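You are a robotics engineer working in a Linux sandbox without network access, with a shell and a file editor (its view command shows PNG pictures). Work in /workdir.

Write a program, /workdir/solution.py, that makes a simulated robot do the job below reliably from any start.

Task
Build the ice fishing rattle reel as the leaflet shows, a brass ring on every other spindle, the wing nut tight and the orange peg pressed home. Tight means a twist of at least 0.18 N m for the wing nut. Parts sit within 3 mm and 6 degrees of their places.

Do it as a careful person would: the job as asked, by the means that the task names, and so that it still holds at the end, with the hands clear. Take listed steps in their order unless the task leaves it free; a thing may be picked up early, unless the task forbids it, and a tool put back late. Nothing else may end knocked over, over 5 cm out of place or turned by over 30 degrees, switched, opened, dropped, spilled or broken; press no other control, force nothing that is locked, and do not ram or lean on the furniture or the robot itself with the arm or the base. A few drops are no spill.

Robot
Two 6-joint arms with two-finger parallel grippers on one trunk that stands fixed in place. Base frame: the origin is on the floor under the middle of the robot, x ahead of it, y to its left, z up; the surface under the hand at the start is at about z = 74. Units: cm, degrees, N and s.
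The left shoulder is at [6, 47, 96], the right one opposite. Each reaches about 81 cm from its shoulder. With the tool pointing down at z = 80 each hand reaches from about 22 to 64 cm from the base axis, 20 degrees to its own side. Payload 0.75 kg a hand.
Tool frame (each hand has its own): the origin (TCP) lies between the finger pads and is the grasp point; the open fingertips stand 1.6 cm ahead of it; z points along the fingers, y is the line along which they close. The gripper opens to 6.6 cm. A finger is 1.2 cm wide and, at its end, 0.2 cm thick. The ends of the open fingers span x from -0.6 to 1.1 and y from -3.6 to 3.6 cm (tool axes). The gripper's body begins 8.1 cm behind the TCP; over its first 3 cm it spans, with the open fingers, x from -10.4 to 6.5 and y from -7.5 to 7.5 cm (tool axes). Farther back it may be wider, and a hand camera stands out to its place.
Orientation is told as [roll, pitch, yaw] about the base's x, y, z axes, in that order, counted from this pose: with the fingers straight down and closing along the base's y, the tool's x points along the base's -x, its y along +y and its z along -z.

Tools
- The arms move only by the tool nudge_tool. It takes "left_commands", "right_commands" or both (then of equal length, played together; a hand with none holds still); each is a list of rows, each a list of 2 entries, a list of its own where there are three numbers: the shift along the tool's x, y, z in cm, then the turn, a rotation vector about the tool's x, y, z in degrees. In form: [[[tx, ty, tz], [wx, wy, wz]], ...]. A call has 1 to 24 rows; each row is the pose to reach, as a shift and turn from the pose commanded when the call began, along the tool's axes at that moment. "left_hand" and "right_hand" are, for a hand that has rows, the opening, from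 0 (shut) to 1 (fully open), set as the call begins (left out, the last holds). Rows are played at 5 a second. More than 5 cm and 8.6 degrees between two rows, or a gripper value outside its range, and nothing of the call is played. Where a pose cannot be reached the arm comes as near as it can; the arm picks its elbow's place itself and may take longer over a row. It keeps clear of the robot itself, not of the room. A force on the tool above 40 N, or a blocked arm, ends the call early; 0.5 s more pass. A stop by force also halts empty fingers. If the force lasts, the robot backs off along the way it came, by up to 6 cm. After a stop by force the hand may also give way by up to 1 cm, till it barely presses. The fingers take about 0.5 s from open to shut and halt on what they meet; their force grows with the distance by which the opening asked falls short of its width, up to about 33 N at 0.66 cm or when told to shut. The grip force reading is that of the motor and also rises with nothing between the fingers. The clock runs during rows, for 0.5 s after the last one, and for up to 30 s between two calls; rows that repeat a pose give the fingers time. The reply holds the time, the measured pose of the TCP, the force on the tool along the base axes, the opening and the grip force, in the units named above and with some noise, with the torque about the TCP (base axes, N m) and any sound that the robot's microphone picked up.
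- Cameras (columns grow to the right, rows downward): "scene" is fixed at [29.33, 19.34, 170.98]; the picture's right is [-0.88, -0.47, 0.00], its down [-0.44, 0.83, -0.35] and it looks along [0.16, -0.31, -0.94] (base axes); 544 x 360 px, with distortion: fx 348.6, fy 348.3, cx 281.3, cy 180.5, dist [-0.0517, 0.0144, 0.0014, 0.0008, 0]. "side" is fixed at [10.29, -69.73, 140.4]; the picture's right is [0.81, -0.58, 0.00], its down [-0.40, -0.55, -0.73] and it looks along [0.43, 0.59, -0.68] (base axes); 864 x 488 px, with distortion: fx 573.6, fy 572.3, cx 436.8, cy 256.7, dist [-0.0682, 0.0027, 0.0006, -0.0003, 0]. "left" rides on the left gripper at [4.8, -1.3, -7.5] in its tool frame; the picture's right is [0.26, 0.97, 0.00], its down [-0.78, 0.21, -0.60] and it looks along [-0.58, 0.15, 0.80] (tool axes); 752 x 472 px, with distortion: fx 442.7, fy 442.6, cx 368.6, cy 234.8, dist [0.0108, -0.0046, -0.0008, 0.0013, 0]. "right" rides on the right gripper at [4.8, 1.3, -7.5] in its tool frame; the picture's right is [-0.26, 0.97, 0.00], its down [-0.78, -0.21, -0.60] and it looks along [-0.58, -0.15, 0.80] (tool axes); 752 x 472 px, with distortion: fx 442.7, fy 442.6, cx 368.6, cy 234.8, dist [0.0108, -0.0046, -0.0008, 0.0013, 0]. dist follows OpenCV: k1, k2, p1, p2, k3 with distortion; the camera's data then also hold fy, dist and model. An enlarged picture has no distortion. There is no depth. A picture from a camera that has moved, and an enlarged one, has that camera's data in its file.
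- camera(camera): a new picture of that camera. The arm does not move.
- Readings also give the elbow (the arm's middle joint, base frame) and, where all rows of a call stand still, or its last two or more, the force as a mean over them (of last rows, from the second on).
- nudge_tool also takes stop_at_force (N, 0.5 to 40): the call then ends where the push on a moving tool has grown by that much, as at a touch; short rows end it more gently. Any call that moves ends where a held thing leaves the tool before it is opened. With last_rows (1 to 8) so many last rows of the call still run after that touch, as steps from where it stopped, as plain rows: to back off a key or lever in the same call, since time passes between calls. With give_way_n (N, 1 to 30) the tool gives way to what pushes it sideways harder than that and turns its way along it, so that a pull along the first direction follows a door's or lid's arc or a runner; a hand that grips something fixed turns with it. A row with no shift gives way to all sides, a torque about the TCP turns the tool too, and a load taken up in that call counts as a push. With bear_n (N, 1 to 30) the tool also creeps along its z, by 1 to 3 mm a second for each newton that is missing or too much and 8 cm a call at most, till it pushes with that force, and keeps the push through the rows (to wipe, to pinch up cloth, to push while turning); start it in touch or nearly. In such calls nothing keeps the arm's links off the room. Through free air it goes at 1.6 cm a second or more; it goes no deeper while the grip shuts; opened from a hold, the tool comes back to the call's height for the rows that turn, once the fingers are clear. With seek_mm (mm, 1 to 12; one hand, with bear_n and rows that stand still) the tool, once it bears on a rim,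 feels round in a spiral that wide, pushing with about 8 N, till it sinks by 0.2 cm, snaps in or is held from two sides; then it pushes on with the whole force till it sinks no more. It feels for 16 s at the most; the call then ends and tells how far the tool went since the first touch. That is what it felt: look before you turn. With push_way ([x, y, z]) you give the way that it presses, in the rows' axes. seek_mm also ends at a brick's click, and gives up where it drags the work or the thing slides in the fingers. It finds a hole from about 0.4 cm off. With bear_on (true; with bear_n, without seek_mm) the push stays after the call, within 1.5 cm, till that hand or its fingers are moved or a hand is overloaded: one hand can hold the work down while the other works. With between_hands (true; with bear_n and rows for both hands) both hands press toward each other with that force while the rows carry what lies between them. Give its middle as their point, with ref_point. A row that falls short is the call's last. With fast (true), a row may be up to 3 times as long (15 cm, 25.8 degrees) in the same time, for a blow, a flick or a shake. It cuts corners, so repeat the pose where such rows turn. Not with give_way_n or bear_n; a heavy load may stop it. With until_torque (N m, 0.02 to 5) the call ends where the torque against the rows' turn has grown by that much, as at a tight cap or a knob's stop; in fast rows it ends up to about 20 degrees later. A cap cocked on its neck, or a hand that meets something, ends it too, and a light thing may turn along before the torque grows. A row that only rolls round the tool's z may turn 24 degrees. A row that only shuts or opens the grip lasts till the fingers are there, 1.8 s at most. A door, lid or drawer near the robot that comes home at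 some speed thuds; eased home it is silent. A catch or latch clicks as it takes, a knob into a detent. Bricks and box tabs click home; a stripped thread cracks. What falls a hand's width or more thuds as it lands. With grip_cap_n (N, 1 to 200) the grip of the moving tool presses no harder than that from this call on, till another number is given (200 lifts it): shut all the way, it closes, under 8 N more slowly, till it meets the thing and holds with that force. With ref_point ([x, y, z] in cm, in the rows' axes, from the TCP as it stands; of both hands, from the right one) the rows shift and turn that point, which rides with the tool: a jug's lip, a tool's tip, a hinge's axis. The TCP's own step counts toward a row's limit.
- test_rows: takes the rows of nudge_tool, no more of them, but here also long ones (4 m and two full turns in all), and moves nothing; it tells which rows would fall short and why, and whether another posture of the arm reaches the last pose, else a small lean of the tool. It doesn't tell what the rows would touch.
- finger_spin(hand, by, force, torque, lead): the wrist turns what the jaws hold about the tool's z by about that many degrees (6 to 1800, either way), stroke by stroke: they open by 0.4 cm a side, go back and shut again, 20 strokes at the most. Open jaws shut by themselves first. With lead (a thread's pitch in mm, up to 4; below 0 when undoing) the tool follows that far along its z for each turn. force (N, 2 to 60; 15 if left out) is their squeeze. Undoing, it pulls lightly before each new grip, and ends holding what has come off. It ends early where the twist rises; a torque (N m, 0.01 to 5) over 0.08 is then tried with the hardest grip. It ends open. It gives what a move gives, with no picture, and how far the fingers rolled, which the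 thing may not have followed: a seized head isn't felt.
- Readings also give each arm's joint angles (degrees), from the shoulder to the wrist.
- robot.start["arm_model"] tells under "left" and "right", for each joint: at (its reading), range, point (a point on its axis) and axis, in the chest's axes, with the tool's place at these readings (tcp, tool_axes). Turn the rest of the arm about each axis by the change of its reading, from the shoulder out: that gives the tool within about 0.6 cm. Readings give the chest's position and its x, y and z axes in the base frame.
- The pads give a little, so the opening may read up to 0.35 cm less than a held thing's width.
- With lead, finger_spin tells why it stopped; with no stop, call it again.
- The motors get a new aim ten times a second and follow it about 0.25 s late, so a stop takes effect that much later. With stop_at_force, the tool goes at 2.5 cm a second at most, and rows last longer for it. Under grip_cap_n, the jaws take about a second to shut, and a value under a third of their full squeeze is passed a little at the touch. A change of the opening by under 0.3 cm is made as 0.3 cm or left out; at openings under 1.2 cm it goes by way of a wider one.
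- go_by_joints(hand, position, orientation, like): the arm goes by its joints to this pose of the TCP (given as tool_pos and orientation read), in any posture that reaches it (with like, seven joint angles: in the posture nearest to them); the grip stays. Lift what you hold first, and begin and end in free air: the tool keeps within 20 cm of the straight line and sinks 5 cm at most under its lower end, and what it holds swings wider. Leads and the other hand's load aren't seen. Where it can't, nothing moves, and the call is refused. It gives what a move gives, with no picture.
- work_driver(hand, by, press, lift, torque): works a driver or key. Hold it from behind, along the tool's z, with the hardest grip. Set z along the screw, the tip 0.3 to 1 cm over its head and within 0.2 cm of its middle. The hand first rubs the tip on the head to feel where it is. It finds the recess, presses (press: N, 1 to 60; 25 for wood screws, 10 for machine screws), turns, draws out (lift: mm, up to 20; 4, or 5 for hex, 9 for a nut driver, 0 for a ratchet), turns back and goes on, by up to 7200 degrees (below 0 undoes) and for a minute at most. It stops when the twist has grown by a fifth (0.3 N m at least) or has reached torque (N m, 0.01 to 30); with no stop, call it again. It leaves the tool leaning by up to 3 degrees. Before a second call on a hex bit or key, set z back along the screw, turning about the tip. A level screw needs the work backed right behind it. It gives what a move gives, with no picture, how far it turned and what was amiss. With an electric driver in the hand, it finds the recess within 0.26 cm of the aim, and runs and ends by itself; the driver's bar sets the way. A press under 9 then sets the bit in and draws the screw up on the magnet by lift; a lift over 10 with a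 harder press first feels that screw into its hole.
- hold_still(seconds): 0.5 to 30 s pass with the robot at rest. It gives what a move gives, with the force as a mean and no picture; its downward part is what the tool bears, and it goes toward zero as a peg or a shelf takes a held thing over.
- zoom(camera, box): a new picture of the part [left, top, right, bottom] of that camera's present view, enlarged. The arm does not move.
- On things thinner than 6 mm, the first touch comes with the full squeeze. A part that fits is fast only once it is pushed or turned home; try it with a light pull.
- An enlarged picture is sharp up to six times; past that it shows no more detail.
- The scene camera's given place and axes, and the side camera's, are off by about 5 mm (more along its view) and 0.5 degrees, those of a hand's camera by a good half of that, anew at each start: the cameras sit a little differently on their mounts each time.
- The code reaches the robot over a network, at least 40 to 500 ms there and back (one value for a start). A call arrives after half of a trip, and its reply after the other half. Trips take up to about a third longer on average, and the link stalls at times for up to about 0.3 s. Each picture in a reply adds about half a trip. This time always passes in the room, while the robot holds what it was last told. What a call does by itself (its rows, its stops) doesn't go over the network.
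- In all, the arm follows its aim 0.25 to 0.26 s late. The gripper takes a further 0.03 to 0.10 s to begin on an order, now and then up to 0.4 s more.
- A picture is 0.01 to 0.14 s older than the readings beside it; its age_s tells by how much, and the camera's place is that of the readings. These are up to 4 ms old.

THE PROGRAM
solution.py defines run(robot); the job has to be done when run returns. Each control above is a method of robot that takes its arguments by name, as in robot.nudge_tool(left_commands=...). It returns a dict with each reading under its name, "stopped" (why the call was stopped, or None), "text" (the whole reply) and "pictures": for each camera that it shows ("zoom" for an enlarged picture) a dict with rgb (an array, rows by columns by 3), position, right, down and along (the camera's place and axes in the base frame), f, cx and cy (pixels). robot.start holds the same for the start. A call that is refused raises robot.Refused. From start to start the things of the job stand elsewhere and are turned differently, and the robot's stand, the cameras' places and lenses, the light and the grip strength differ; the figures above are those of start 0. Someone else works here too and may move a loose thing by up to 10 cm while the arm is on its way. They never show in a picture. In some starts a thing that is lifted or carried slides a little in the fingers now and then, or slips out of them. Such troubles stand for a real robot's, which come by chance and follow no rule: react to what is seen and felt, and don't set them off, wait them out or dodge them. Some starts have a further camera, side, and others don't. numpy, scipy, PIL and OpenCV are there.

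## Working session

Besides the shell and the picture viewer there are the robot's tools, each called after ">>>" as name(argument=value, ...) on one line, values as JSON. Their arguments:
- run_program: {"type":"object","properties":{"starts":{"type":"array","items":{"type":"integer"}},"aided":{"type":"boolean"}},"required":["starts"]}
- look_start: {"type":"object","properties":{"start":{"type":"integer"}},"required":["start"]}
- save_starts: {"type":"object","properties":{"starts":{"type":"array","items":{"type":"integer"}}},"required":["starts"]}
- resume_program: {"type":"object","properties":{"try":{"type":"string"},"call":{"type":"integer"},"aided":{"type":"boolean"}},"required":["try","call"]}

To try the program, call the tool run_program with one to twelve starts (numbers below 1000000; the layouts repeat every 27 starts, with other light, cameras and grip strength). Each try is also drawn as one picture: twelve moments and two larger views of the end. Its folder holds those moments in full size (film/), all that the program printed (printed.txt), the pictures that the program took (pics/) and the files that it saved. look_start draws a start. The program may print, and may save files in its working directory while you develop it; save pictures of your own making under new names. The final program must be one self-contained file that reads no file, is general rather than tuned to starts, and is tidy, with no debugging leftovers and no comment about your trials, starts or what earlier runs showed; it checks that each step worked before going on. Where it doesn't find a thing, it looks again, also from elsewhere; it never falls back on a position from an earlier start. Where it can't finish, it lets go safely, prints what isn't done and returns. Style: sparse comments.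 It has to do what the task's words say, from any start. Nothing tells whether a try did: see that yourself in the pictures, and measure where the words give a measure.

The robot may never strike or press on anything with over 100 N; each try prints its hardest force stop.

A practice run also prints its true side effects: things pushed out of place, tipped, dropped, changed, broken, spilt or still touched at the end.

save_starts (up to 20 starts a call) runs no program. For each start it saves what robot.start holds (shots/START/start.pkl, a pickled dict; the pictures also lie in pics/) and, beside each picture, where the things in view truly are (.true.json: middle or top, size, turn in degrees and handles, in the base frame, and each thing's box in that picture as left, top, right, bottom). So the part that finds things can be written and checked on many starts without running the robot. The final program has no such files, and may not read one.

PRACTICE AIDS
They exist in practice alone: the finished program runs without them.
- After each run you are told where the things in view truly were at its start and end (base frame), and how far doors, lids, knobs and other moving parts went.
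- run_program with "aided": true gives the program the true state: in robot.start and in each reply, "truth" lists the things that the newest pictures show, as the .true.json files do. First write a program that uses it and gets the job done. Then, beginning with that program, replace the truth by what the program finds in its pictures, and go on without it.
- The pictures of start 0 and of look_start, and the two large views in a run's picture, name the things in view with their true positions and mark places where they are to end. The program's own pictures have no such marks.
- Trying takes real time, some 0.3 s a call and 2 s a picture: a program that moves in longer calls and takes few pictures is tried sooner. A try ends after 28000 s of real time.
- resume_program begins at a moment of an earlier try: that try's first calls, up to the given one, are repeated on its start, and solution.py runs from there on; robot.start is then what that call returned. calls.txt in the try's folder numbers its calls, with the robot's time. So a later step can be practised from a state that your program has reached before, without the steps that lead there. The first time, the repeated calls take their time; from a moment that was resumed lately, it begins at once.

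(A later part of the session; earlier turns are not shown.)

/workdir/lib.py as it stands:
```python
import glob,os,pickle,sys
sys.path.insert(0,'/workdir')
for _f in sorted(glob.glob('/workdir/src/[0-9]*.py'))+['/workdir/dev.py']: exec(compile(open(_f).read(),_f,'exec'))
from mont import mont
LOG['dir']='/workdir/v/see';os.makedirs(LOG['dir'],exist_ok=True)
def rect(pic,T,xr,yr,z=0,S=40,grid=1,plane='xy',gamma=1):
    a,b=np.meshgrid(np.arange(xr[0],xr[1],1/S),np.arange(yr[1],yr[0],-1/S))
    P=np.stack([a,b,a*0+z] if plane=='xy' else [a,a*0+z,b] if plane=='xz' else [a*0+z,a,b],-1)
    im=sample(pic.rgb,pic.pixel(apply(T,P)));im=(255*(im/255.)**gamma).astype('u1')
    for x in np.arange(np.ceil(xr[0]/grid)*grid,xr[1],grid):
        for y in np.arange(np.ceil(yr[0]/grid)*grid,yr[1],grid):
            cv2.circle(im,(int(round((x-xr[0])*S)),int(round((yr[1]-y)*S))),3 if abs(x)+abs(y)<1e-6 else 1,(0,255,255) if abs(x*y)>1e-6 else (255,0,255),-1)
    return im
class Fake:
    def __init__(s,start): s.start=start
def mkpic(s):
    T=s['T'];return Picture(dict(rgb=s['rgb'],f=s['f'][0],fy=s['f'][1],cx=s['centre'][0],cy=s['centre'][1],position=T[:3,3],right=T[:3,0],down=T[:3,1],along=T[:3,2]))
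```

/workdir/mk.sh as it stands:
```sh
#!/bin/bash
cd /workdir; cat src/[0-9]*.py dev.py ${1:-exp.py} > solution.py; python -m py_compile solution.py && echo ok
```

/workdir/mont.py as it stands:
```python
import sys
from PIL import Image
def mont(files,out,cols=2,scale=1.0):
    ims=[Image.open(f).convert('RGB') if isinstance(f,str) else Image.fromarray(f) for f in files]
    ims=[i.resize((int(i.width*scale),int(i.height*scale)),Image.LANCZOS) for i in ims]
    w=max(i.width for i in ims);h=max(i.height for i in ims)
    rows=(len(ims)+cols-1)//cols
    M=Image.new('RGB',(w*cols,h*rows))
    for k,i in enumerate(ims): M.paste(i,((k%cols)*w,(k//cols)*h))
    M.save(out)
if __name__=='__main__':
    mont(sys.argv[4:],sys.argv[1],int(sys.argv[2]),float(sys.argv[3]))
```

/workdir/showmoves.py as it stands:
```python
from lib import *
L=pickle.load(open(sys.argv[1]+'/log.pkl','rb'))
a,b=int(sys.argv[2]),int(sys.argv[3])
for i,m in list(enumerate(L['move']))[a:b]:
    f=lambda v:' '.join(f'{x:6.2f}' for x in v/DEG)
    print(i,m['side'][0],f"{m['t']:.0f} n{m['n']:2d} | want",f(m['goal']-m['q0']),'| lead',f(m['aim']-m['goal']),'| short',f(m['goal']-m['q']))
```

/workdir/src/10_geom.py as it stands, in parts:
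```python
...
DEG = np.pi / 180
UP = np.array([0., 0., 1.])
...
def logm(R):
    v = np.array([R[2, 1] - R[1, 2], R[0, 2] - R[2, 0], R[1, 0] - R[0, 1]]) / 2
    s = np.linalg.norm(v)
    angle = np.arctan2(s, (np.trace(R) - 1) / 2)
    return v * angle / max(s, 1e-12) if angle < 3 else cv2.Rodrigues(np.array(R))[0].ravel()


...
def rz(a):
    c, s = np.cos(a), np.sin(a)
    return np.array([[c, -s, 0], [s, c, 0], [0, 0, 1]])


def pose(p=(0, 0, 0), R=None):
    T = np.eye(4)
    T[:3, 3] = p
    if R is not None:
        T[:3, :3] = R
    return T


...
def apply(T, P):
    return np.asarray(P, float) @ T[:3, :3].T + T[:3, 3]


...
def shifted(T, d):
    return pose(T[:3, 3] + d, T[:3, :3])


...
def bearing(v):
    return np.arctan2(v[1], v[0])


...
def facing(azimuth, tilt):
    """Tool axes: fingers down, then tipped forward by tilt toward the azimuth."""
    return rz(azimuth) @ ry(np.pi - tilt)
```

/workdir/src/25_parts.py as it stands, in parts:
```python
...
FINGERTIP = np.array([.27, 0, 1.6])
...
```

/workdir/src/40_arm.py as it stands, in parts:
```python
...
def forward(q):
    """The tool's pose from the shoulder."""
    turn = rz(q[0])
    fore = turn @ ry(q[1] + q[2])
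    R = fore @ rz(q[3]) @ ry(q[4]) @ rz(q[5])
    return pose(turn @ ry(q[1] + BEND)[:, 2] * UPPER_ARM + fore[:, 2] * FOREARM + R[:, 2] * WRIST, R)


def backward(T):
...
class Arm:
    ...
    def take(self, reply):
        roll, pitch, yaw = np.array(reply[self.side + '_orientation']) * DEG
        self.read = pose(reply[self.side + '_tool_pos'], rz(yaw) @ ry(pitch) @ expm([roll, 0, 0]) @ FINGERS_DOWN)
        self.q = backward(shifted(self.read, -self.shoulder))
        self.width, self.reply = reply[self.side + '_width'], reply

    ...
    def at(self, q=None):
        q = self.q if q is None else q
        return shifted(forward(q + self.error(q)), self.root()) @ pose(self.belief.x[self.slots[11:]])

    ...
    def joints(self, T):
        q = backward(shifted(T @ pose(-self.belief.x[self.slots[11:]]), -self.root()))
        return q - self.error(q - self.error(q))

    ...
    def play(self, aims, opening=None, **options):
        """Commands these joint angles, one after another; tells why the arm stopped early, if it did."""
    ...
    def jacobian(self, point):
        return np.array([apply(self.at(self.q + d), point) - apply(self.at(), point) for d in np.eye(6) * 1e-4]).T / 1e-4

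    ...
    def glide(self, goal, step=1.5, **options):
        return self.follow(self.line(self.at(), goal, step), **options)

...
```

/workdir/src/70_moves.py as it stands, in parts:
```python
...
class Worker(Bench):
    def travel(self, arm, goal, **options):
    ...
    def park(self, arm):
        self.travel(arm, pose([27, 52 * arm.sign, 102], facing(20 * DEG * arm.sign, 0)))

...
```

>>> run_program(starts=[0,27])

```text
start 0: the program ran to its end; ended at 309 s after 209 calls; force stops 0; side effects: none; picture: runs/015_start0/film.png
truly, at the start (base frame, cm): reel arm middle [47.4, -9.6, 80.5], turned -82.0 degrees; nylon spacer middle [42.9, 7.4, 74.6], turned 10.0 degrees; reel disc middle [46.1, 21.3, 75.2], turned -91.0 degrees; reel disc middle [61.9, 16.7, 75.2], turned 3.0 degrees; hub sleeve middle [33.1, 9.2, 75.6], turned -179.0 degrees; cage spindle middle [55.8, -26.4, 78.5], turned -95.0 degrees; cage spindle middle [60.2, -26.8, 78.5], turned -95.0 degrees; cage spindle middle [55.5, -30.4, 78.5], turned -95.0 degrees; cage spindle middle [59.8, -30.8, 78.5], turned -95.0 degrees; cage spindle middle [55.1, -34.4, 78.5], turned -95.0 degrees; cage spindle middle [59.5, -34.8, 78.5], turned -95.0 degrees; rattle ring middle [59.5, -18.3, 74.6], turned 106.0 degrees; rattle ring middle [65.8, -13.3, 74.6], turned -169.0 degrees; rattle ring middle [64.9, -23.7, 74.6], turned 8.0 degrees; drag washer middle [36.2, -14.8, 76.2], turned -91.0 degrees; steel collar middle [36.2, -19.3, 76.2], turned -91.0 degrees
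truly, at the end (base frame, cm): reel arm middle [47.9, -5.0, 80.5], turned -60.0 degrees; nylon spacer middle [46.7, -3.3, 76.6], turned 127.0 degrees; reel disc middle [46.1, 21.3, 75.2], turned -91.0 degrees; reel disc middle [61.9, 16.7, 75.2], turned 3.0 degrees; hub sleeve middle [33.1, 9.2, 75.6], turned -179.0 degrees; cage spindle middle [55.8, -26.4, 78.5], turned -95.0 degrees; cage spindle middle [60.2, -26.8, 78.5], turned -95.0 degrees; cage spindle middle [55.5, -30.4, 78.5], turned -95.0 degrees; cage spindle middle [59.8, -30.8, 78.5], turned -95.0 degrees; cage spindle middle [55.1, -34.4, 78.5], turned -95.0 degrees; cage spindle middle [59.5, -34.8, 78.5], turned -95.0 degrees; rattle ring middle [59.5, -18.3, 74.6], turned 106.0 degrees; rattle ring middle [65.8, -13.3, 74.6], turned -169.0 degrees; rattle ring middle [64.9, -23.7, 74.6], turned 8.0 degrees; drag washer middle [36.2, -14.8, 76.2], turned -91.0 degrees; steel collar middle [36.2, -19.3, 76.2], turned -91.0 degrees
PLAN spacer [42.9  7.4 74. ] left tilt 35 k 1 j 1 drop 1 costs 0.74 0.45
  gripped spacer 2.02 32.9 [0.64 0.01 2.19]
CK a 17
plain 0.1 0.10>0.31 z-0.04 mv0.06 | 0.08>0.01 z-0.79 mv0.06 | 0.09>0.10 z-0.94 mv0.06 | 0.08>0.11 z-0.84 mv0.13
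plain 0.2 0.25>0.39 z-0.15 mv0.05 | 0.23>0.09 z-0.79 mv0.03 | 0.20>0.09 z-0.74 mv0.16 | 0.18>0.10 z-0.80 mv0.32
wiggle 0.1 0.13>0.18 z-0.78 mv0.27 | 0.10>0.02 z-0.89 mv0.19 | 0.13>0.12 z-0.93 mv0.27 | 0.08>0.01 z-0.98 mv0.21
wiggle 0.2 0.18>0.44 z-0.15 mv0.10 | 0.18>0.07 z-0.78 mv0.10 | 0.23>0.12 z-0.78 mv0.21 | 0.14>0.32 z-0.05 mv0.00
force 0.1 0.13>0.25 z-0.92 mv0.38 | 0.16>0.26 z-0.94 mv0.00 | 0.14>0.69 z-1.91 mv0.40 | 0.09>0.11 z-0.12 mv0.00
force 0.2 0.14>0.18 z-0.18 mv0.00 | 0.17>0.20 z-0.38 mv0.00 | 0.23>0.13 z 0.01 mv0.48 | 0.20>0.59 z-1.92 mv0.05
both 0.1 0.10>0.61 z-2.21 mv0.36 | 0.13>0.24 z-0.29 mv0.00 | 0.07>0.79 z-1.84 mv0.00 | 0.08>0.08 z-0.34 mv0.00
   STOPPED stopped in row 4 (left hand): the held thing left the tool; the commanded pose is now the measured one
both 0.2 0.22>0.18 z-0.36 mv0.00 | 0.23>0.19 z-0.36 mv0.00 | 0.25>0.32 z-0.47 mv0.00 | 0.23>0.93 z-2.47 mv0.87
[[ 0.04 -0.11  0.04 -0.06 -0.03  0.07]
 [ 0.01  0.01  0.   -0.19 -0.06 -0.15]]

start 27: the program ran to its end; ended at 358 s after 244 calls; force stops 0; side effects: rr spacer is still touched; picture: runs/015_start27/film.png
truly, at the start (base frame, cm): reel arm middle [47.4, -9.6, 80.5], turned -82.0 degrees; nylon spacer middle [42.9, 7.4, 74.6], turned 10.0 degrees; reel disc middle [46.1, 21.3, 75.2], turned -91.0 degrees; reel disc middle [61.9, 16.7, 75.2], turned 3.0 degrees; hub sleeve middle [33.1, 9.2, 75.6], turned -179.0 degrees; cage spindle middle [55.8, -26.4, 78.5], turned -95.0 degrees; cage spindle middle [60.2, -26.8, 78.5], turned -95.0 degrees; cage spindle middle [55.4, -30.4, 78.5], turned -95.0 degrees; cage spindle middle [59.8, -30.8, 78.5], turned -95.0 degrees; cage spindle middle [55.1, -34.4, 78.5], turned -95.0 degrees; cage spindle middle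 [59.5, -34.8, 78.5], turned -95.0 degrees; rattle ring middle [59.5, -18.3, 74.6], turned 106.0 degrees; rattle ring middle [65.8, -13.3, 74.6], turned -169.0 degrees; rattle ring middle [64.9, -23.7, 74.6], turned 8.0 degrees; drag washer middle [36.2, -14.8, 76.2], turned -91.0 degrees; steel collar middle [36.2, -19.3, 76.2], turned -91.0 degrees
truly, at the end (base frame, cm): reel arm middle [49.8, -7.0, 80.5], turned -52.0 degrees; nylon spacer middle [46.4, -2.9, 88.4], turned -71.0 degrees; reel disc middle [46.1, 21.3, 75.2], turned -91.0 degrees; reel disc middle [61.9, 16.7, 75.2], turned 3.0 degrees; hub sleeve middle [33.1, 9.2, 75.6], turned -179.0 degrees; cage spindle middle [55.8, -26.4, 78.5], turned -95.0 degrees; cage spindle middle [60.2, -26.8, 78.5], turned -95.0 degrees; cage spindle middle [55.4, -30.4, 78.5], turned -95.0 degrees; cage spindle middle [59.8, -30.8, 78.5], turned -95.0 degrees; cage spindle middle [55.1, -34.4, 78.5], turned -95.0 degrees; cage spindle middle [59.5, -34.8, 78.5], turned -95.0 degrees; rattle ring middle [59.5, -18.3, 74.6], turned 106.0 degrees; rattle ring middle [65.8, -13.3, 74.6], turned -169.0 degrees; rattle ring middle [64.9, -23.7, 74.6], turned 8.0 degrees; drag washer middle [36.2, -14.8, 76.2], turned -91.0 degrees; steel collar middle [36.2, -19.3, 76.2], turned -91.0 degrees
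PLAN spacer [42.9  7.4 74. ] left tilt 35 k 1 j 1 drop 1 costs 0.74 0.47
  gripped spacer 2.03 33.2 [ 0.49 -0.04  2.01]
CK a 19
plain 0.1 0.08>0.44 z 0.05 mv0.02 | 0.08>0.09 z-0.71 mv0.01 | 0.07>0.04 z-0.79 mv0.02 | 0.25>0.10 z-0.91 mv0.13
plain 0.2 0.18>0.36 z 0.07 mv0.04 | 0.25>0.41 z 0.09 mv0.02 | 0.21>0.08 z-0.73 mv0.00 | 0.21>0.09 z-0.70 mv0.10
wiggle 0.1 0.06>0.55 z 0.12 mv0.04 | 0.08>0.04 z-0.98 mv0.05 | 0.09>0.07 z-0.81 mv0.05 | 0.15>0.02 z-0.86 mv0.16
wiggle 0.2 0.26>0.61 z 0.17 mv0.13 | 0.21>0.44 z 0.08 mv0.05 | 0.15>0.08 z-0.70 mv0.04 | 0.12>0.12 z-0.77 mv0.19
force 0.1 0.12>0.43 z-1.78 mv0.06 | 0.10>0.68 z-2.32 mv0.00 | 0.06>0.84 z-2.30 mv0.00 | 0.15>0.16 z 0.03 mv0.00
force 0.2 0.25>0.35 z-0.02 mv0.00 | 0.13>0.12 z-0.10 mv0.00 | 0.16>0.55 z-1.18 mv0.00 | 0.26>0.22 z-0.01 mv0.00
both 0.1 0.04>0.20 z-0.08 mv0.00 | 0.11>0.27 z-0.31 mv0.00 | 0.10>0.28 z-0.87 mv0.00 | 0.05>0.32 z-0.99 mv0.00
both 0.2 0.19>0.23 z-0.24 mv0.00 | 0.15>0.20 z-0.99 mv0.00 | 0.22>0.65 z-1.10 mv0.00 | 0.20>0.14 z-0.11 mv0.00
[[-0.01 -0.31  0.27 -0.06 -0.04  0.08]
 [ 0.    0.01  0.02 -0.1  -0.09 -0.15]]
```

```bash
cd /workdir; python mont.py v/m.png 4 0.5 $(ls runs/015_start0/see0{06,08,10,16,20,24,28,34}.jpg); python showmoves.py runs/015_start27 8 24
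```

```text
8 l 40 n28 | want  12.54 -10.90 -11.63 -58.30 -14.64 137.33 | lead   0.08  -0.33  -1.00  -0.35  -0.16   0.27 | short   0.13  -0.20   0.41  -0.39  -0.28   0.61
9 l 41 n 1 | want   0.03   0.23   0.69  -0.43  -0.86   0.74 | lead   0.00  -0.36  -0.35  -0.42  -0.21   0.36 | short   0.07  -0.23   0.17   0.26  -0.03  -0.44
10 l 43 n 3 | want   0.00   1.37   0.22  -0.12  -1.53   0.07 | lead   0.00  -0.40  -0.31  -0.37  -0.21   0.09 | short   0.03  -0.08   0.19   0.31  -0.17  -0.48
11 l 44 n 1 | want   0.11   0.03   0.07   0.00   0.00   0.00 | lead   0.10  -1.27  -0.28  -0.12  -0.04   0.09 | short  -0.06   0.05  -0.47   0.36   0.54  -0.60
12 l 46 n 4 | want  -0.03   0.84   0.64  -0.53  -1.42   0.67 | lead  -0.10  -0.42  -0.36  -0.31  -0.24   0.28 | short  -0.05   0.60   0.35  -0.13   0.17   0.30
13 l 47 n 2 | want  -0.11  -1.24   1.39   0.03  -0.18  -0.07 | lead  -0.10  -2.10  -0.36  -0.12  -0.25   0.09 | short   0.04  -0.07   0.15  -0.04   0.04  -0.00
14 l 49 n 4 | want  -0.00  -0.38  -2.77   1.68   4.23  -2.29 | lead  -0.01  -2.10  -0.94   0.08   0.16  -0.09 | short  -0.03   0.18  -0.20   0.33   0.06  -0.61
15 l 51 n 4 | want   0.03   1.56   0.27  -0.34  -1.61   0.33 | lead  -0.01  -0.41  -0.38  -0.29  -0.24   0.25 | short   0.06  -0.06   0.31  -0.16   0.02  -0.24
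16 l 52 n 1 | want   0.02  -0.02   0.30   0.00   0.00   0.00 | lead  -0.01  -1.25  -0.32  -0.10  -0.03   0.00 | short   0.04  -0.07   0.21   0.11  -0.11  -0.18
17 l 53 n 1 | want   0.07  -0.04   0.13   0.00   0.00   0.00 | lead   0.09  -1.25  -0.28  -0.10  -0.03   0.00 | short   0.02  -0.07  -0.16   0.23   0.16  -0.28
18 l 54 n 1 | want   0.06  -0.12  -0.02   0.00   0.00   0.00 | lead   0.09  -2.08  -0.63  -0.10  -0.03   0.00 | short  -0.00  -0.03  -0.09   0.14   0.04  -0.32
19 l 56 n 4 | want   0.03   0.90   0.67  -0.60  -1.49   0.79 | lead  -0.00  -0.42  -0.31  -0.32  -0.24   0.20 | short   0.05   0.03   0.23   0.17  -0.10  -0.14
20 l 58 n 4 | want   0.01  -1.05  -0.47   0.56   1.45  -0.73 | lead  -0.00  -2.08  -0.95   0.13   0.17  -0.20 | short   0.01  -0.26   0.24  -0.29  -0.00   0.25
21 l 59 n 3 | want  -0.11  -1.18  -1.14   1.07   2.23  -2.12 | lead  -0.10  -2.08  -0.95   0.13   0.17  -0.20 | short  -0.02  -0.21   0.06  -0.18  -0.24  -0.09
22 l 61 n 3 | want  -0.06   0.90   1.00  -0.80  -2.11   0.73 | lead  -0.10  -0.43  -0.31  -0.33  -0.25   0.20 | short  -0.00  -0.02   0.06   0.39   0.15  -0.45
23 l 62 n 1 | want   0.07  -0.01   0.19   0.00   0.00   0.00 | lead   0.09  -1.28  -0.30  -0.07  -0.04  -0.06 | short  -0.05  -0.01   0.17   0.22  -0.17  -0.19
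```

View /workdir/v/m.png

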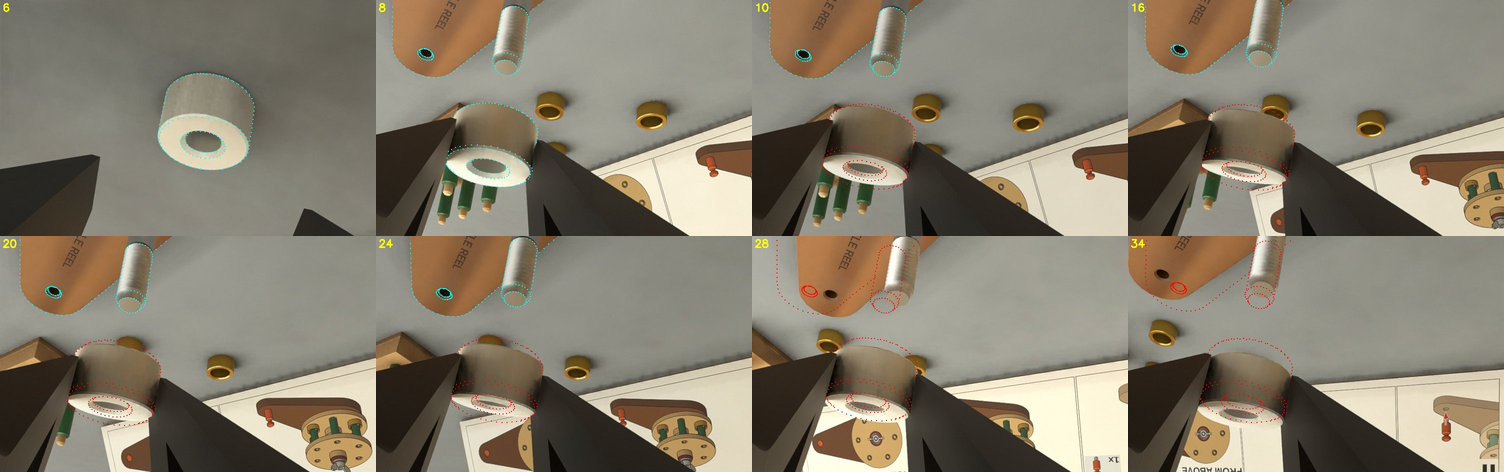

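```bash
cd /workdir; cat > exp_id.py <<'EOF'
def run(robot):
    b=Worker(robot);L,R=b.arms
    rec=[]
    def note(tag,arm):
        q1=arm.q
        arm.take(robot.hold_still(seconds=2))
        r=arm.reply;s=arm.side
        rec.append(dict(tag=tag,side=s,t=r['t'],aim=backward(shifted(arm.aim,-arm.shoulder)),q1=q1,q=arm.q,j=np.array(r[s+'_joint angles']),p=np.array(r[s+'_tool_pos']),o=np.array(r[s+'_orientation']),f=np.array(r[s+'_wrist_force']),m=np.array(r[s+'_ft_torque'])))
    arm,other,tgt,tilt=L,R,[44,3,93],25
    b.park(other)
    T=pose(tgt,facing(bearing(np.array(tgt)-arm.shoulder)+.3,tilt*DEG))
    b.travel(arm,T)
    q0=arm.joints(T)
    note('start',arm);print(arm.reply['text'])
    for j,D in ((1,3),(0,1),(4,1.5),(2,1.5)):
        for s in (1,2,3,4,3,2,1,0,-1,-2,-1,0):
            arm.play([q0+np.eye(6)[j]*s*D/4*DEG]);note('q%d'%(j+1),arm)
    pickle.dump(rec,open('rec.pkl','wb'))
EOF
./mk.sh exp_id.py
```

```text
ok
```

>>> run_program(starts=[27])

```text
start 27: the program ran to its end; ended at 183 s after 101 calls; force stops 0; side effects: none; picture: runs/016_start27/film.png
truly, at the start (base frame, cm): reel arm middle [47.4, -9.6, 80.5], turned -82.0 degrees; nylon spacer middle [42.9, 7.4, 74.6], turned 10.0 degrees; reel disc middle [46.1, 21.3, 75.2], turned -91.0 degrees; reel disc middle [61.9, 16.7, 75.2], turned 3.0 degrees; hub sleeve middle [33.1, 9.2, 75.6], turned -179.0 degrees; cage spindle middle [55.8, -26.4, 78.5], turned -95.0 degrees; cage spindle middle [60.2, -26.8, 78.5], turned -95.0 degrees; cage spindle middle [55.4, -30.4, 78.5], turned -95.0 degrees; cage spindle middle [59.8, -30.8, 78.5], turned -95.0 degrees; cage spindle middle [55.1, -34.4, 78.5], turned -95.0 degrees; cage spindle middle [59.5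, -34.8, 78.5], turned -95.0 degrees; rattle ring middle [59.5, -18.3, 74.6], turned 106.0 degrees; rattle ring middle [65.8, -13.3, 74.6], turned -169.0 degrees; rattle ring middle [64.9, -23.7, 74.6], turned 8.0 degrees; drag washer middle [36.2, -14.8, 76.2], turned -91.0 degrees; steel collar middle [36.2, -19.3, 76.2], turned -91.0 degrees
truly, at the end (base frame, cm): reel arm middle [47.4, -9.6, 80.5], turned -82.0 degrees; nylon spacer middle [42.9, 7.4, 74.6], turned 10.0 degrees; reel disc middle [46.1, 21.3, 75.2], turned -91.0 degrees; reel disc middle [61.9, 16.7, 75.2], turned 3.0 degrees; hub sleeve middle [33.1, 9.2, 75.6], turned -179.0 degrees; cage spindle middle [55.8, -26.4, 78.5], turned -95.0 degrees; cage spindle middle [60.2, -26.8, 78.5], turned -95.0 degrees; cage spindle middle [55.4, -30.4, 78.5], turned -95.0 degrees; cage spindle middle [59.8, -30.8, 78.5], turned -95.0 degrees; cage spindle middle [55.1, -34.4, 78.5], turned -95.0 degrees; cage spindle middle [59.5, -34.8, 78.5], turned -95.0 degrees; rattle ring middle [59.5, -18.3, 74.6], turned 106.0 degrees; rattle ring middle [65.8, -13.3, 74.6], turned -169.0 degrees; rattle ring middle [64.9, -23.7, 74.6], turned 8.0 degrees; drag washer middle [36.2, -14.8, 76.2], turned -91.0 degrees; steel collar middle [36.2, -19.3, 76.2], turned -91.0 degrees
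t: 10.5
left_tool_pos: [43.97, 3.17, 92.91]
left_orientation: [0.2, -24.9, -32.2]
left_wrist_force: [2.6, -2.8, 0.5]
left_mean force: [2.77, -3.64, -0.06]
left_ft_torque: [0.02, 0.03, 0.04]
left_width: 6.59
left_gripper_force: 0.1
left_joint angles: [52.0, 31.9, 0.0, 72.2, -10.6, 52.9, 24.5]
left_elbow: [18.9, 30.48, 118.3]
right_tool_pos: [27.04, -51.92, 102.02]
right_orientation: [-0.1, 0.0, -20.0]
right_wrist_force: [1.9, 0.4, 0.5]
right_mean force: [1.6, -0.56, 0.87]
right_ft_torque: [0.0, 0.07, -0.01]
right_width: 6.59
right_gripper_force: 0.1
right_joint angles: [-13.1, -26.8, 0.0, 123.4, -0.1, 83.4, 6.9]
right_elbow: [-2.0, -45.1, 125.49]
chest position: [-0.0, 0.03, 96.01]
chest axes: [[1.0, 0.0, 0.0], [0.0, 1.0, 0.0], [0.0, 0.0, 1.0]]
```

```bash
cd /workdir; cat > a1.py <<'EOF'
from lib import *
f=lambda v:' '.join(f'{x:5.2f}' for x in v)
rec=pickle.load(open(f'runs/016_start27/rec.pkl','rb'))
z=rec[0]
for r in rec:
    q=r['q'];T=forward(q)
    J=np.array([np.r_[(forward(q+d)[:3,3]-T[:3,3])/100,logm(forward(q+d)[:3,:3]@T[:3,:3].T)] for d in np.eye(6)*1e-5])/1e-5
    tau=J@np.r_[r['f'],r['m']]
    print(r['tag'][:5].ljust(5),'q-q0',f((r['q']-z['aim'])/DEG),'| q-aim',f((r['q']-r['aim'])/DEG),'| tau',f(tau))
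EOF
python a1.py
```

```text
start q-q0 -0.06  1.75  0.65 -0.21  0.14 -0.10 | q-aim -0.06  1.75  0.65 -0.21  0.14 -0.10 | tau  0.12 -0.37 -1.12  0.07 -0.69 -0.04
q2    q-q0 -0.12  2.84  0.99 -0.30  0.16 -0.21 | q-aim  0.00  0.15  0.82 -0.01 -0.13  0.04 | tau -0.43  0.41  0.45 -0.12  0.16  0.02
q2    q-q0 -0.10  3.45  1.36 -0.39  0.11 -0.08 | q-aim  0.02  0.01  1.18 -0.10 -0.19  0.17 | tau -0.28 -0.03  0.32 -0.08  0.25  0.02
q2    q-q0 -0.13  4.16  1.22 -0.40 -0.04 -0.18 | q-aim -0.01 -0.03  1.05 -0.10 -0.34  0.07 | tau  0.15 -0.79 -0.38  0.11 -0.01  0.00
q2    q-q0 -0.13  5.19  1.19 -0.42  0.13 -0.20 | q-aim -0.01  0.25  1.02 -0.12 -0.17  0.05 | tau -0.37 -0.16  0.38 -0.11  0.36  0.01
q2    q-q0 -0.11  5.14  1.04 -0.40  0.23 -0.17 | q-aim  0.01  0.95  0.86 -0.10 -0.07  0.08 | tau -0.02  0.22  0.15 -0.01  0.03 -0.02
q2    q-q0 -0.09  5.11  1.03 -0.48  0.14 -0.10 | q-aim  0.03  1.66  0.85 -0.18 -0.16  0.15 | tau  0.07  0.31 -0.44  0.06 -0.42  0.02
q2    q-q0 -0.08  4.62  1.00 -0.41  0.48 -0.15 | q-aim  0.04  1.93  0.82 -0.11  0.18  0.10 | tau -0.09  1.33  0.48 -0.10 -0.15 -0.03
q2    q-q0 -0.08  3.90  0.86 -0.40  0.48 -0.14 | q-aim  0.04  1.96  0.69 -0.11  0.18  0.11 | tau  0.06  0.13 -0.34 -0.01 -0.30 -0.04
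q2    q-q0 -0.09  3.00  1.00 -0.40  0.18 -0.15 | q-aim  0.03  1.81  0.82 -0.10 -0.12  0.10 | tau  0.52 -0.08 -0.72  0.18 -0.50  0.00
q2    q-q0 -0.11  2.44  0.74 -0.54  0.53 -0.15 | q-aim  0.01  2.00  0.57 -0.25  0.24  0.10 | tau -0.39  0.61 -0.05 -0.09 -0.28  0.02
q2    q-q0 -0.07  2.36  0.79 -0.29  0.22 -0.17 | q-aim  0.05  1.17  0.62  0.01 -0.08  0.08 | tau -0.24  0.38 -0.12 -0.07 -0.28 -0.00
q2    q-q0 -0.07  2.35  0.94 -0.22 -0.01 -0.24 | q-aim  0.05  0.41  0.77  0.08 -0.30  0.01 | tau -0.13  0.09  0.02 -0.09  0.04 -0.02
q1    q-q0 -0.00  2.42  1.02 -0.12 -0.02 -0.35 | q-aim -0.13  0.48  0.85  0.18 -0.32 -0.10 | tau -0.03 -0.32 -0.38 -0.00 -0.14 -0.01
q1    q-q0  0.30  2.44  0.91 -0.28  0.57 -0.22 | q-aim -0.08  0.50  0.73  0.01  0.27  0.03 | tau  0.25 -0.58  0.40  0.08  0.47 -0.01
q1    q-q0  0.68  2.50  0.69 -0.44  0.56  0.06 | q-aim  0.05  0.56  0.52 -0.15  0.26  0.31 | tau  0.67  0.09  0.88  0.13  0.64 -0.01
q1    q-q0  0.94  2.56  0.63 -0.54  0.52  0.07 | q-aim  0.06  0.62  0.46 -0.24  0.23  0.32 | tau  0.20 -0.56 -0.21  0.10  0.08  0.01
q1    q-q0  0.83  2.58  0.62 -0.59  0.60  0.10 | q-aim  0.20  0.64  0.44 -0.29  0.31  0.35 | tau -0.12 -0.17  0.20 -0.07  0.18 -0.02
q1    q-q0  0.56  2.63  0.49 -0.43  0.74 -0.33 | q-aim  0.18  0.69  0.32 -0.13  0.45 -0.08 | tau -0.18 -0.11  0.60 -0.12  0.46 -0.03
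q1    q-q0  0.49  2.65  0.66 -0.73  0.44  0.04 | q-aim  0.36  0.71  0.49 -0.44  0.14  0.29 | tau  0.12 -0.40 -0.27  0.08 -0.02  0.03
q1    q-q0  0.03  2.60  1.02 -0.31  0.05 -0.14 | q-aim  0.15  0.66  0.85 -0.01 -0.25  0.11 | tau -0.16 -0.24 -0.37 -0.07 -0.18 -0.03
q1    q-q0 -0.45  2.64  0.98 -0.09  0.14 -0.70 | q-aim -0.08  0.70  0.80  0.20 -0.15 -0.45 | tau -0.28 -0.23 -0.27 -0.08 -0.12  0.01
q1    q-q0 -0.45  2.66  0.95 -0.47  0.12 -0.29 | q-aim  0.17  0.72  0.78 -0.17 -0.18 -0.04 | tau  0.07  0.31  0.65  0.02  0.35  0.01
q1    q-q0 -0.37  2.67  0.92 -0.60  0.10  0.04 | q-aim -0.00  0.73  0.74 -0.30 -0.20  0.29 | tau -0.20  0.01  0.43 -0.04  0.31  0.04
q1    q-q0 -0.25  2.70  0.67 -0.47  0.59 -0.07 | q-aim -0.13  0.76  0.49 -0.17  0.29  0.18 | tau -0.21  0.77  0.98 -0.14  0.42  0.00
q5    q-q0 -0.23  2.69  0.72 -0.47  0.54 -0.05 | q-aim -0.11  0.75  0.55 -0.17 -0.13  0.20 | tau -0.01 -0.55 -0.49  0.02 -0.15  0.03
q5    q-q0 -0.20  2.73  0.69 -0.33  0.80 -0.39 | q-aim -0.08  0.79  0.52 -0.04 -0.25 -0.14 | tau  0.73 -0.14  0.17  0.22  0.16  0.00
q5    q-q0 -0.16  2.74  0.64 -0.55  1.32 -0.12 | q-aim -0.04  0.79  0.46 -0.25 -0.10  0.13 | tau -0.52 -0.35 -0.12 -0.12  0.00  0.01
q5    q-q0 -0.08  2.76  0.67 -0.52  1.39 -0.07 | q-aim  0.04  0.82  0.49 -0.22 -0.41  0.18 | tau  0.07  0.25  0.14  0.02 -0.00  0.01
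q5    q-q0 -0.07  2.74  0.69 -0.53  1.49 -0.15 | q-aim  0.05  0.80  0.52 -0.23  0.07  0.10 | tau  0.13  0.23  0.41  0.02  0.19  0.05
q5    q-q0 -0.05  2.78  0.60 -0.60  1.30  0.02 | q-aim  0.07  0.84  0.42 -0.30  0.25  0.27 | tau -0.19  0.23  0.22 -0.07  0.10  0.02
q5    q-q0 -0.06  2.78  0.60 -0.55  0.98 -0.03 | q-aim  0.06  0.84  0.43 -0.25  0.31  0.22 | tau  0.31  0.07  0.20  0.04  0.17 -0.02
q5    q-q0 -0.05  2.78  0.53 -0.53  0.74 -0.02 | q-aim  0.07  0.84  0.35 -0.23  0.45  0.23 | tau  0.22 -0.07  0.59  0.01  0.51  0.00
q5    q-q0 -0.08  2.78  0.57 -0.47  0.16 -0.10 | q-aim  0.04  0.84  0.40 -0.18  0.24  0.15 | tau -0.10 -0.07 -0.19 -0.02 -0.08 -0.02
q5    q-q0 -0.08  2.81  0.53 -0.43 -0.14 -0.12 | q-aim  0.04  0.87  0.36 -0.14  0.31  0.13 | tau -0.02 -0.15 -0.09 -0.06  0.00 -0.06
q5    q-q0 -0.07  2.81  0.57 -0.49 -0.09 -0.08 | q-aim  0.05  0.87  0.40 -0.19 -0.01  0.17 | tau  0.07 -0.28 -0.13  0.03 -0.04 -0.01
q5    q-q0 -0.06  2.79  0.73 -0.41 -0.10 -0.14 | q-aim  0.06  0.85  0.55 -0.11 -0.39  0.11 | tau -0.32 -0.59 -0.53 -0.09 -0.24 -0.00
q3    q-q0 -0.04  2.83  1.02 -0.63  0.03 -0.03 | q-aim  0.08  0.89  0.47 -0.34 -0.26  0.22 | tau -0.56 -0.51 -0.79 -0.09 -0.45 -0.00
q3    q-q0 -0.01  2.81  1.62 -0.64 -0.03  0.01 | q-aim  0.11  0.87  0.70 -0.35 -0.33  0.26 | tau -0.60  0.16 -0.51 -0.18 -0.47 -0.01
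q3    q-q0 -0.04  2.78  1.95 -0.51 -0.07 -0.04 | q-aim  0.08  0.84  0.65 -0.21 -0.36  0.21 | tau -0.36  0.14 -0.31 -0.12 -0.30 -0.00
q3    q-q0 -0.07  2.72  2.27 -0.43  0.02 -0.06 | q-aim  0.05  0.78  0.60 -0.13 -0.28  0.19 | tau -0.01 -0.80 -0.95  0.03 -0.45 -0.01
q3    q-q0 -0.04  2.81  1.97 -0.47  0.55 -0.06 | q-aim  0.08  0.87  0.67 -0.18  0.25  0.19 | tau -0.12  0.23  0.17 -0.06  0.08  0.00
q3    q-q0 -0.05  2.82  1.19 -0.50  0.79 -0.04 | q-aim  0.07  0.88  0.26 -0.20  0.49  0.21 | tau  0.12  0.54  0.51 -0.02  0.23 -0.02
q3    q-q0 -0.07  2.79  1.20 -0.39  0.63 -0.13 | q-aim  0.05  0.85  0.65 -0.09  0.33  0.12 | tau -0.05  0.45  0.79 -0.10  0.45 -0.04
q3    q-q0 -0.07  2.79  1.06 -0.39  0.01 -0.11 | q-aim  0.05  0.85  0.89 -0.09 -0.29  0.14 | tau -0.15  0.07  0.33 -0.04  0.19  0.04
q3    q-q0 -0.06  2.79  0.86 -0.41  0.21 -0.06 | q-aim  0.06  0.85  1.06 -0.12 -0.09  0.19 | tau  0.22  0.13  0.39  0.05  0.23  0.01
q3    q-q0 -0.06  2.78  0.34 -0.16  0.29 -0.05 | q-aim  0.06  0.84  0.92  0.14 -0.00  0.20 | tau -0.31 -0.13 -0.17 -0.07 -0.06  0.01
q3    q-q0 -0.05  2.79  0.31 -0.46  0.43  0.05 | q-aim  0.07  0.85  0.51 -0.16  0.13  0.30 | tau  0.39 -0.23 -0.28  0.11 -0.14 -0.01
q3    q-q0 -0.05  2.76  0.50 -0.48  0.37  0.04 | q-aim  0.07  0.82  0.32 -0.19  0.07  0.29 | tau -0.36 -0.25 -0.19 -0.13 -0.11 -0.03
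```

```bash
cd /workdir; python mont.py v/m.png 4 0.5 $(ls runs/015_start27/see0{07,08,09,10,11,12,14,16}.jpg runs/015_start0/see0{07,08,09,10}.jpg)
```

```text
(no output)
```

View /workdir/v/m.png

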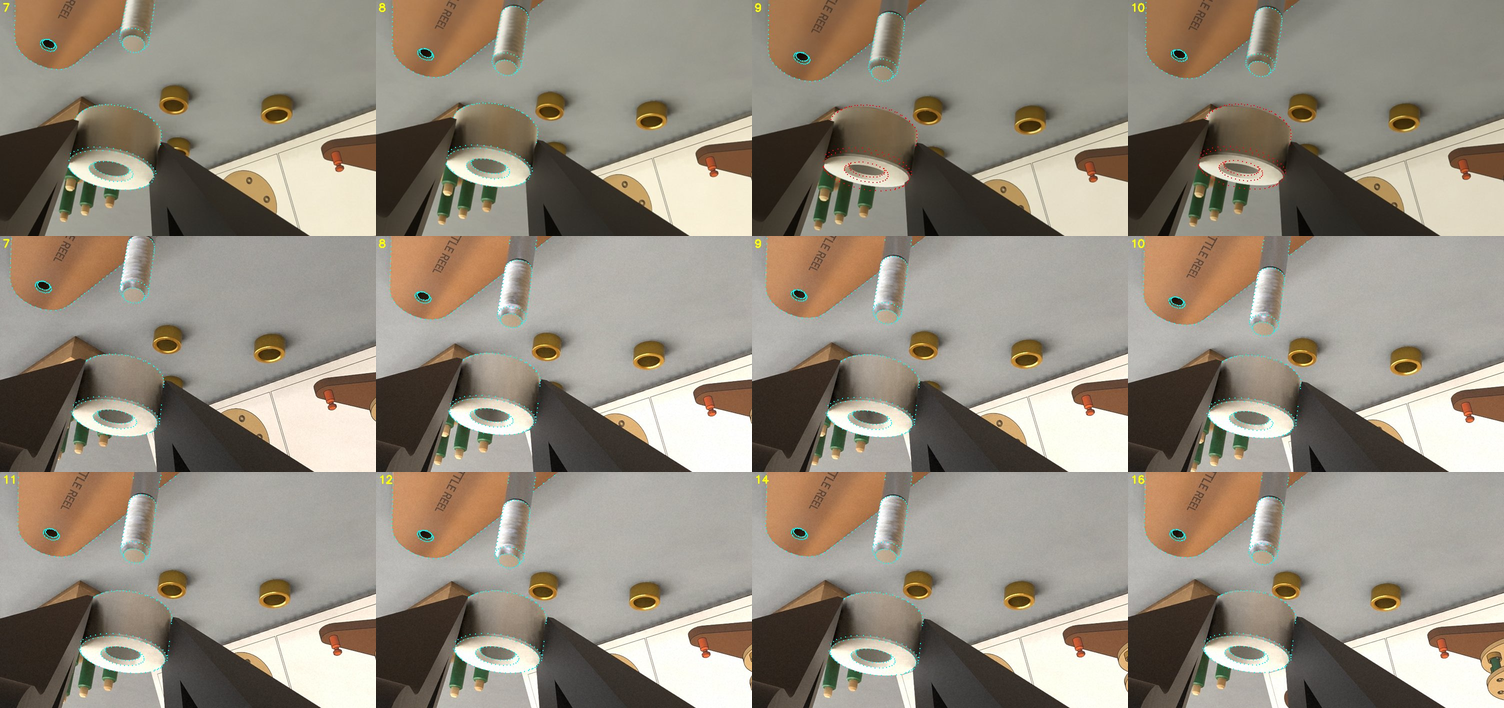

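```bash
cd /workdir; cat > exp_id.py <<'EOF'
def run(robot):
    b=Worker(robot);L,R=b.arms
    rng=np.random.default_rng(0)
    for arm,other,tgt,tilt in ((L,R,[46,-3,90],33),(R,L,[40,-15,84.5],10)):
        b.park(other)
        tgt=np.array(tgt,float);az=bearing(tgt-arm.shoulder)
        Rm=facing(az+.3,tilt*DEG);T=pose(tgt-Rm@FINGERTIP,Rm);B=rz(az).T
        b.travel(arm,shifted(T,2*UP))
        tip=lambda:B@(apply(arm.at(),FINGERTIP)-tgt)
        cmd=lambda:backward(shifted(arm.aim,-arm.shoulder))
        for mode in 'ABC':
            E=[];H=[];n=0
            for k in range(7):
                T1=shifted(T,rng.uniform(-.5,.5,3)*[1,1,0]);tgt1=apply(T1,FINGERTIP)
                arm.glide(shifted(T1,2.2*UP),.8)
                arm.glide(shifted(T1,.35*UP),.5)
                e0=B@(apply(arm.at(),FINGERTIP)-tgt1)
                miss=tgt1-.3*UP-apply(arm.at(),FINGERTIP)
                if mode=='A':
                    arm.glide(shifted(arm.at(),miss),.3,free=False)
                elif mode=='B':
                    J=arm.jacobian(FINGERTIP);dq=np.zeros(6);dq[[0,1,4]]=np.linalg.solve(J[:,[0,1,4]],miss)
                    c=cmd();arm.play([c+dq*s for s in(.4,.8,1)])
                else:
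                    c=arm.aim;arm.play([backward(shifted(c,miss*s-arm.shoulder)) for s in(.4,.8,1)])
                E.append(B@(apply(arm.at(),FINGERTIP)-tgt1)+.3*UP);H.append(e0-.35*UP)
            E=np.array(E);H=np.array(H)
            print(arm.side,mode,'hover',H.mean(0),H.std(0),'end',E.mean(0),E.std(0))
EOF
./mk.sh exp_id.py
```

```text
ok
```

>>> run_program(starts=[27,54])

```text
start 27: the program ran to its end; ended at 222 s after 132 calls; force stops 0; side effects: none; picture: runs/017_start27/film.png
truly, at the start (base frame, cm): reel arm middle [47.4, -9.6, 80.5], turned -82.0 degrees; nylon spacer middle [42.9, 7.4, 74.6], turned 10.0 degrees; reel disc middle [46.1, 21.3, 75.2], turned -91.0 degrees; reel disc middle [61.9, 16.7, 75.2], turned 3.0 degrees; hub sleeve middle [33.1, 9.2, 75.6], turned -179.0 degrees; cage spindle middle [55.8, -26.4, 78.5], turned -95.0 degrees; cage spindle middle [60.2, -26.8, 78.5], turned -95.0 degrees; cage spindle middle [55.4, -30.4, 78.5], turned -95.0 degrees; cage spindle middle [59.8, -30.8, 78.5], turned -95.0 degrees; cage spindle middle [55.1, -34.4, 78.5], turned -95.0 degrees; cage spindle middle [59.5, -34.8, 78.5], turned -95.0 degrees; rattle ring middle [59.5, -18.3, 74.6], turned 106.0 degrees; rattle ring middle [65.8, -13.3, 74.6], turned -169.0 degrees; rattle ring middle [64.9, -23.7, 74.6], turned 8.0 degrees; drag washer middle [36.2, -14.8, 76.2], turned -91.0 degrees; steel collar middle [36.2, -19.3, 76.2], turned -91.0 degrees
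truly, at the end (base frame, cm): reel arm middle [47.4, -9.6, 80.5], turned -82.0 degrees; nylon spacer middle [42.9, 7.4, 74.6], turned 10.0 degrees; reel disc middle [46.1, 21.3, 75.2], turned -91.0 degrees; reel disc middle [61.9, 16.7, 75.2], turned 3.0 degrees; hub sleeve middle [33.1, 9.2, 75.6], turned -179.0 degrees; cage spindle middle [55.8, -26.4, 78.5], turned -95.0 degrees; cage spindle middle [60.2, -26.8, 78.5], turned -95.0 degrees; cage spindle middle [55.4, -30.4, 78.5], turned -95.0 degrees; cage spindle middle [59.8, -30.8, 78.5], turned -95.0 degrees; cage spindle middle [55.1, -34.4, 78.5], turned -95.0 degrees; cage spindle middle [59.5, -34.8, 78.5], turned -95.0 degrees; rattle ring middle [59.5, -18.3, 74.6], turned 106.0 degrees; rattle ring middle [65.8, -13.3, 74.6], turned -169.0 degrees; rattle ring middle [64.9, -23.7, 74.6], turned 8.0 degrees; drag washer middle [36.2, -14.8, 76.2], turned -91.0 degrees; steel collar middle [36.2, -19.3, 76.2], turned -91.0 degrees
left A hover [ 0.02  0.   -0.04] [0.06 0.05 0.06] end [-0.01 -0.   -0.09] [0.07 0.04 0.09]
left B hover [ 0.02  0.03 -0.05] [0.06 0.07 0.09] end [-0.04  0.07 -0.06] [0.07 0.07 0.17]
left C hover [-0.    0.02 -0.02] [0.03 0.06 0.08] end [-0.01  0.04  0.01] [0.06 0.06 0.09]
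right A hover [ 0.05 -0.02  0.01] [0.05 0.05 0.09] end [ 0.02 -0.03 -0.04] [0.03 0.04 0.05]
right B hover [ 0.04  0.06 -0.  ] [0.07 0.08 0.04] end [-0.09  0.04 -0.07] [0.05 0.08 0.14]
right C hover [-0.07  0.   -0.01] [0.07 0.05 0.07] end [-0.01  0.05  0.  ] [0.06 0.06 0.1 ]

start 54: the program ran to its end; ended at 256 s after 132 calls; force stops 0; side effects: none; picture: runs/017_start54/film.png
truly, at the start (base frame, cm): reel arm middle [47.4, -9.6, 80.5], turned -82.0 degrees; nylon spacer middle [42.9, 7.4, 74.6], turned 10.0 degrees; reel disc middle [46.1, 21.3, 75.2], turned -91.0 degrees; reel disc middle [61.9, 16.7, 75.2], turned 3.0 degrees; hub sleeve middle [33.1, 9.2, 75.6], turned -179.0 degrees; cage spindle middle [55.8, -26.4, 78.5], turned -95.0 degrees; cage spindle middle [60.2, -26.8, 78.5], turned -95.0 degrees; cage spindle middle [55.4, -30.4, 78.5], turned -95.0 degrees; cage spindle middle [59.8, -30.8, 78.5], turned -95.0 degrees; cage spindle middle [55.1, -34.4, 78.5], turned -95.0 degrees; cage spindle middle [59.5, -34.8, 78.5], turned -95.0 degrees; rattle ring middle [59.5, -18.3, 74.6], turned 106.0 degrees; rattle ring middle [65.8, -13.3, 74.6], turned -169.0 degrees; rattle ring middle [64.9, -23.7, 74.6], turned 8.0 degrees; drag washer middle [36.2, -14.8, 76.2], turned -91.0 degrees; steel collar middle [36.2, -19.3, 76.2], turned -91.0 degrees
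truly, at the end (base frame, cm): reel arm middle [47.4, -9.6, 80.5], turned -82.0 degrees; nylon spacer middle [42.9, 7.4, 74.6], turned 10.0 degrees; reel disc middle [46.1, 21.3, 75.2], turned -91.0 degrees; reel disc middle [61.9, 16.7, 75.2], turned 3.0 degrees; hub sleeve middle [33.1, 9.2, 75.6], turned -179.0 degrees; cage spindle middle [55.8, -26.4, 78.5], turned -95.0 degrees; cage spindle middle [60.2, -26.8, 78.5], turned -95.0 degrees; cage spindle middle [55.4, -30.4, 78.5], turned -95.0 degrees; cage spindle middle [59.8, -30.8, 78.5], turned -95.0 degrees; cage spindle middle [55.1, -34.4, 78.5], turned -95.0 degrees; cage spindle middle [59.5, -34.8, 78.5], turned -95.0 degrees; rattle ring middle [59.5, -18.3, 74.6], turned 106.0 degrees; rattle ring middle [65.8, -13.3, 74.6], turned -169.0 degrees; rattle ring middle [64.9, -23.7, 74.6], turned 8.0 degrees; drag washer middle [36.2, -14.8, 76.2], turned -91.0 degrees; steel collar middle [36.2, -19.3, 76.2], turned -91.0 degrees
left A hover [0.04 0.01 0.02] [0.06 0.05 0.06] end [ 0.04 -0.02  0.01] [0.04 0.04 0.08]
left B hover [ 0.02 -0.    0.03] [0.04 0.06 0.07] end [-0.05  0.09 -0.09] [0.08 0.07 0.17]
left C hover [0.04 0.04 0.02] [0.04 0.07 0.09] end [-0.03  0.04 -0.02] [0.06 0.07 0.15]
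right A hover [ 0.06 -0.01 -0.01] [0.03 0.08 0.03] end [ 0.06 -0.03  0.02] [0.04 0.06 0.06]
right B hover [0.01 0.04 0.02] [0.04 0.05 0.04] end [-0.05  0.07 -0.12] [0.07 0.06 0.09]
right C hover [ 0.02 -0.03  0.02] [0.04 0.06 0.04] end [-0.02 -0.03  0.01] [0.03 0.04 0.03]
```

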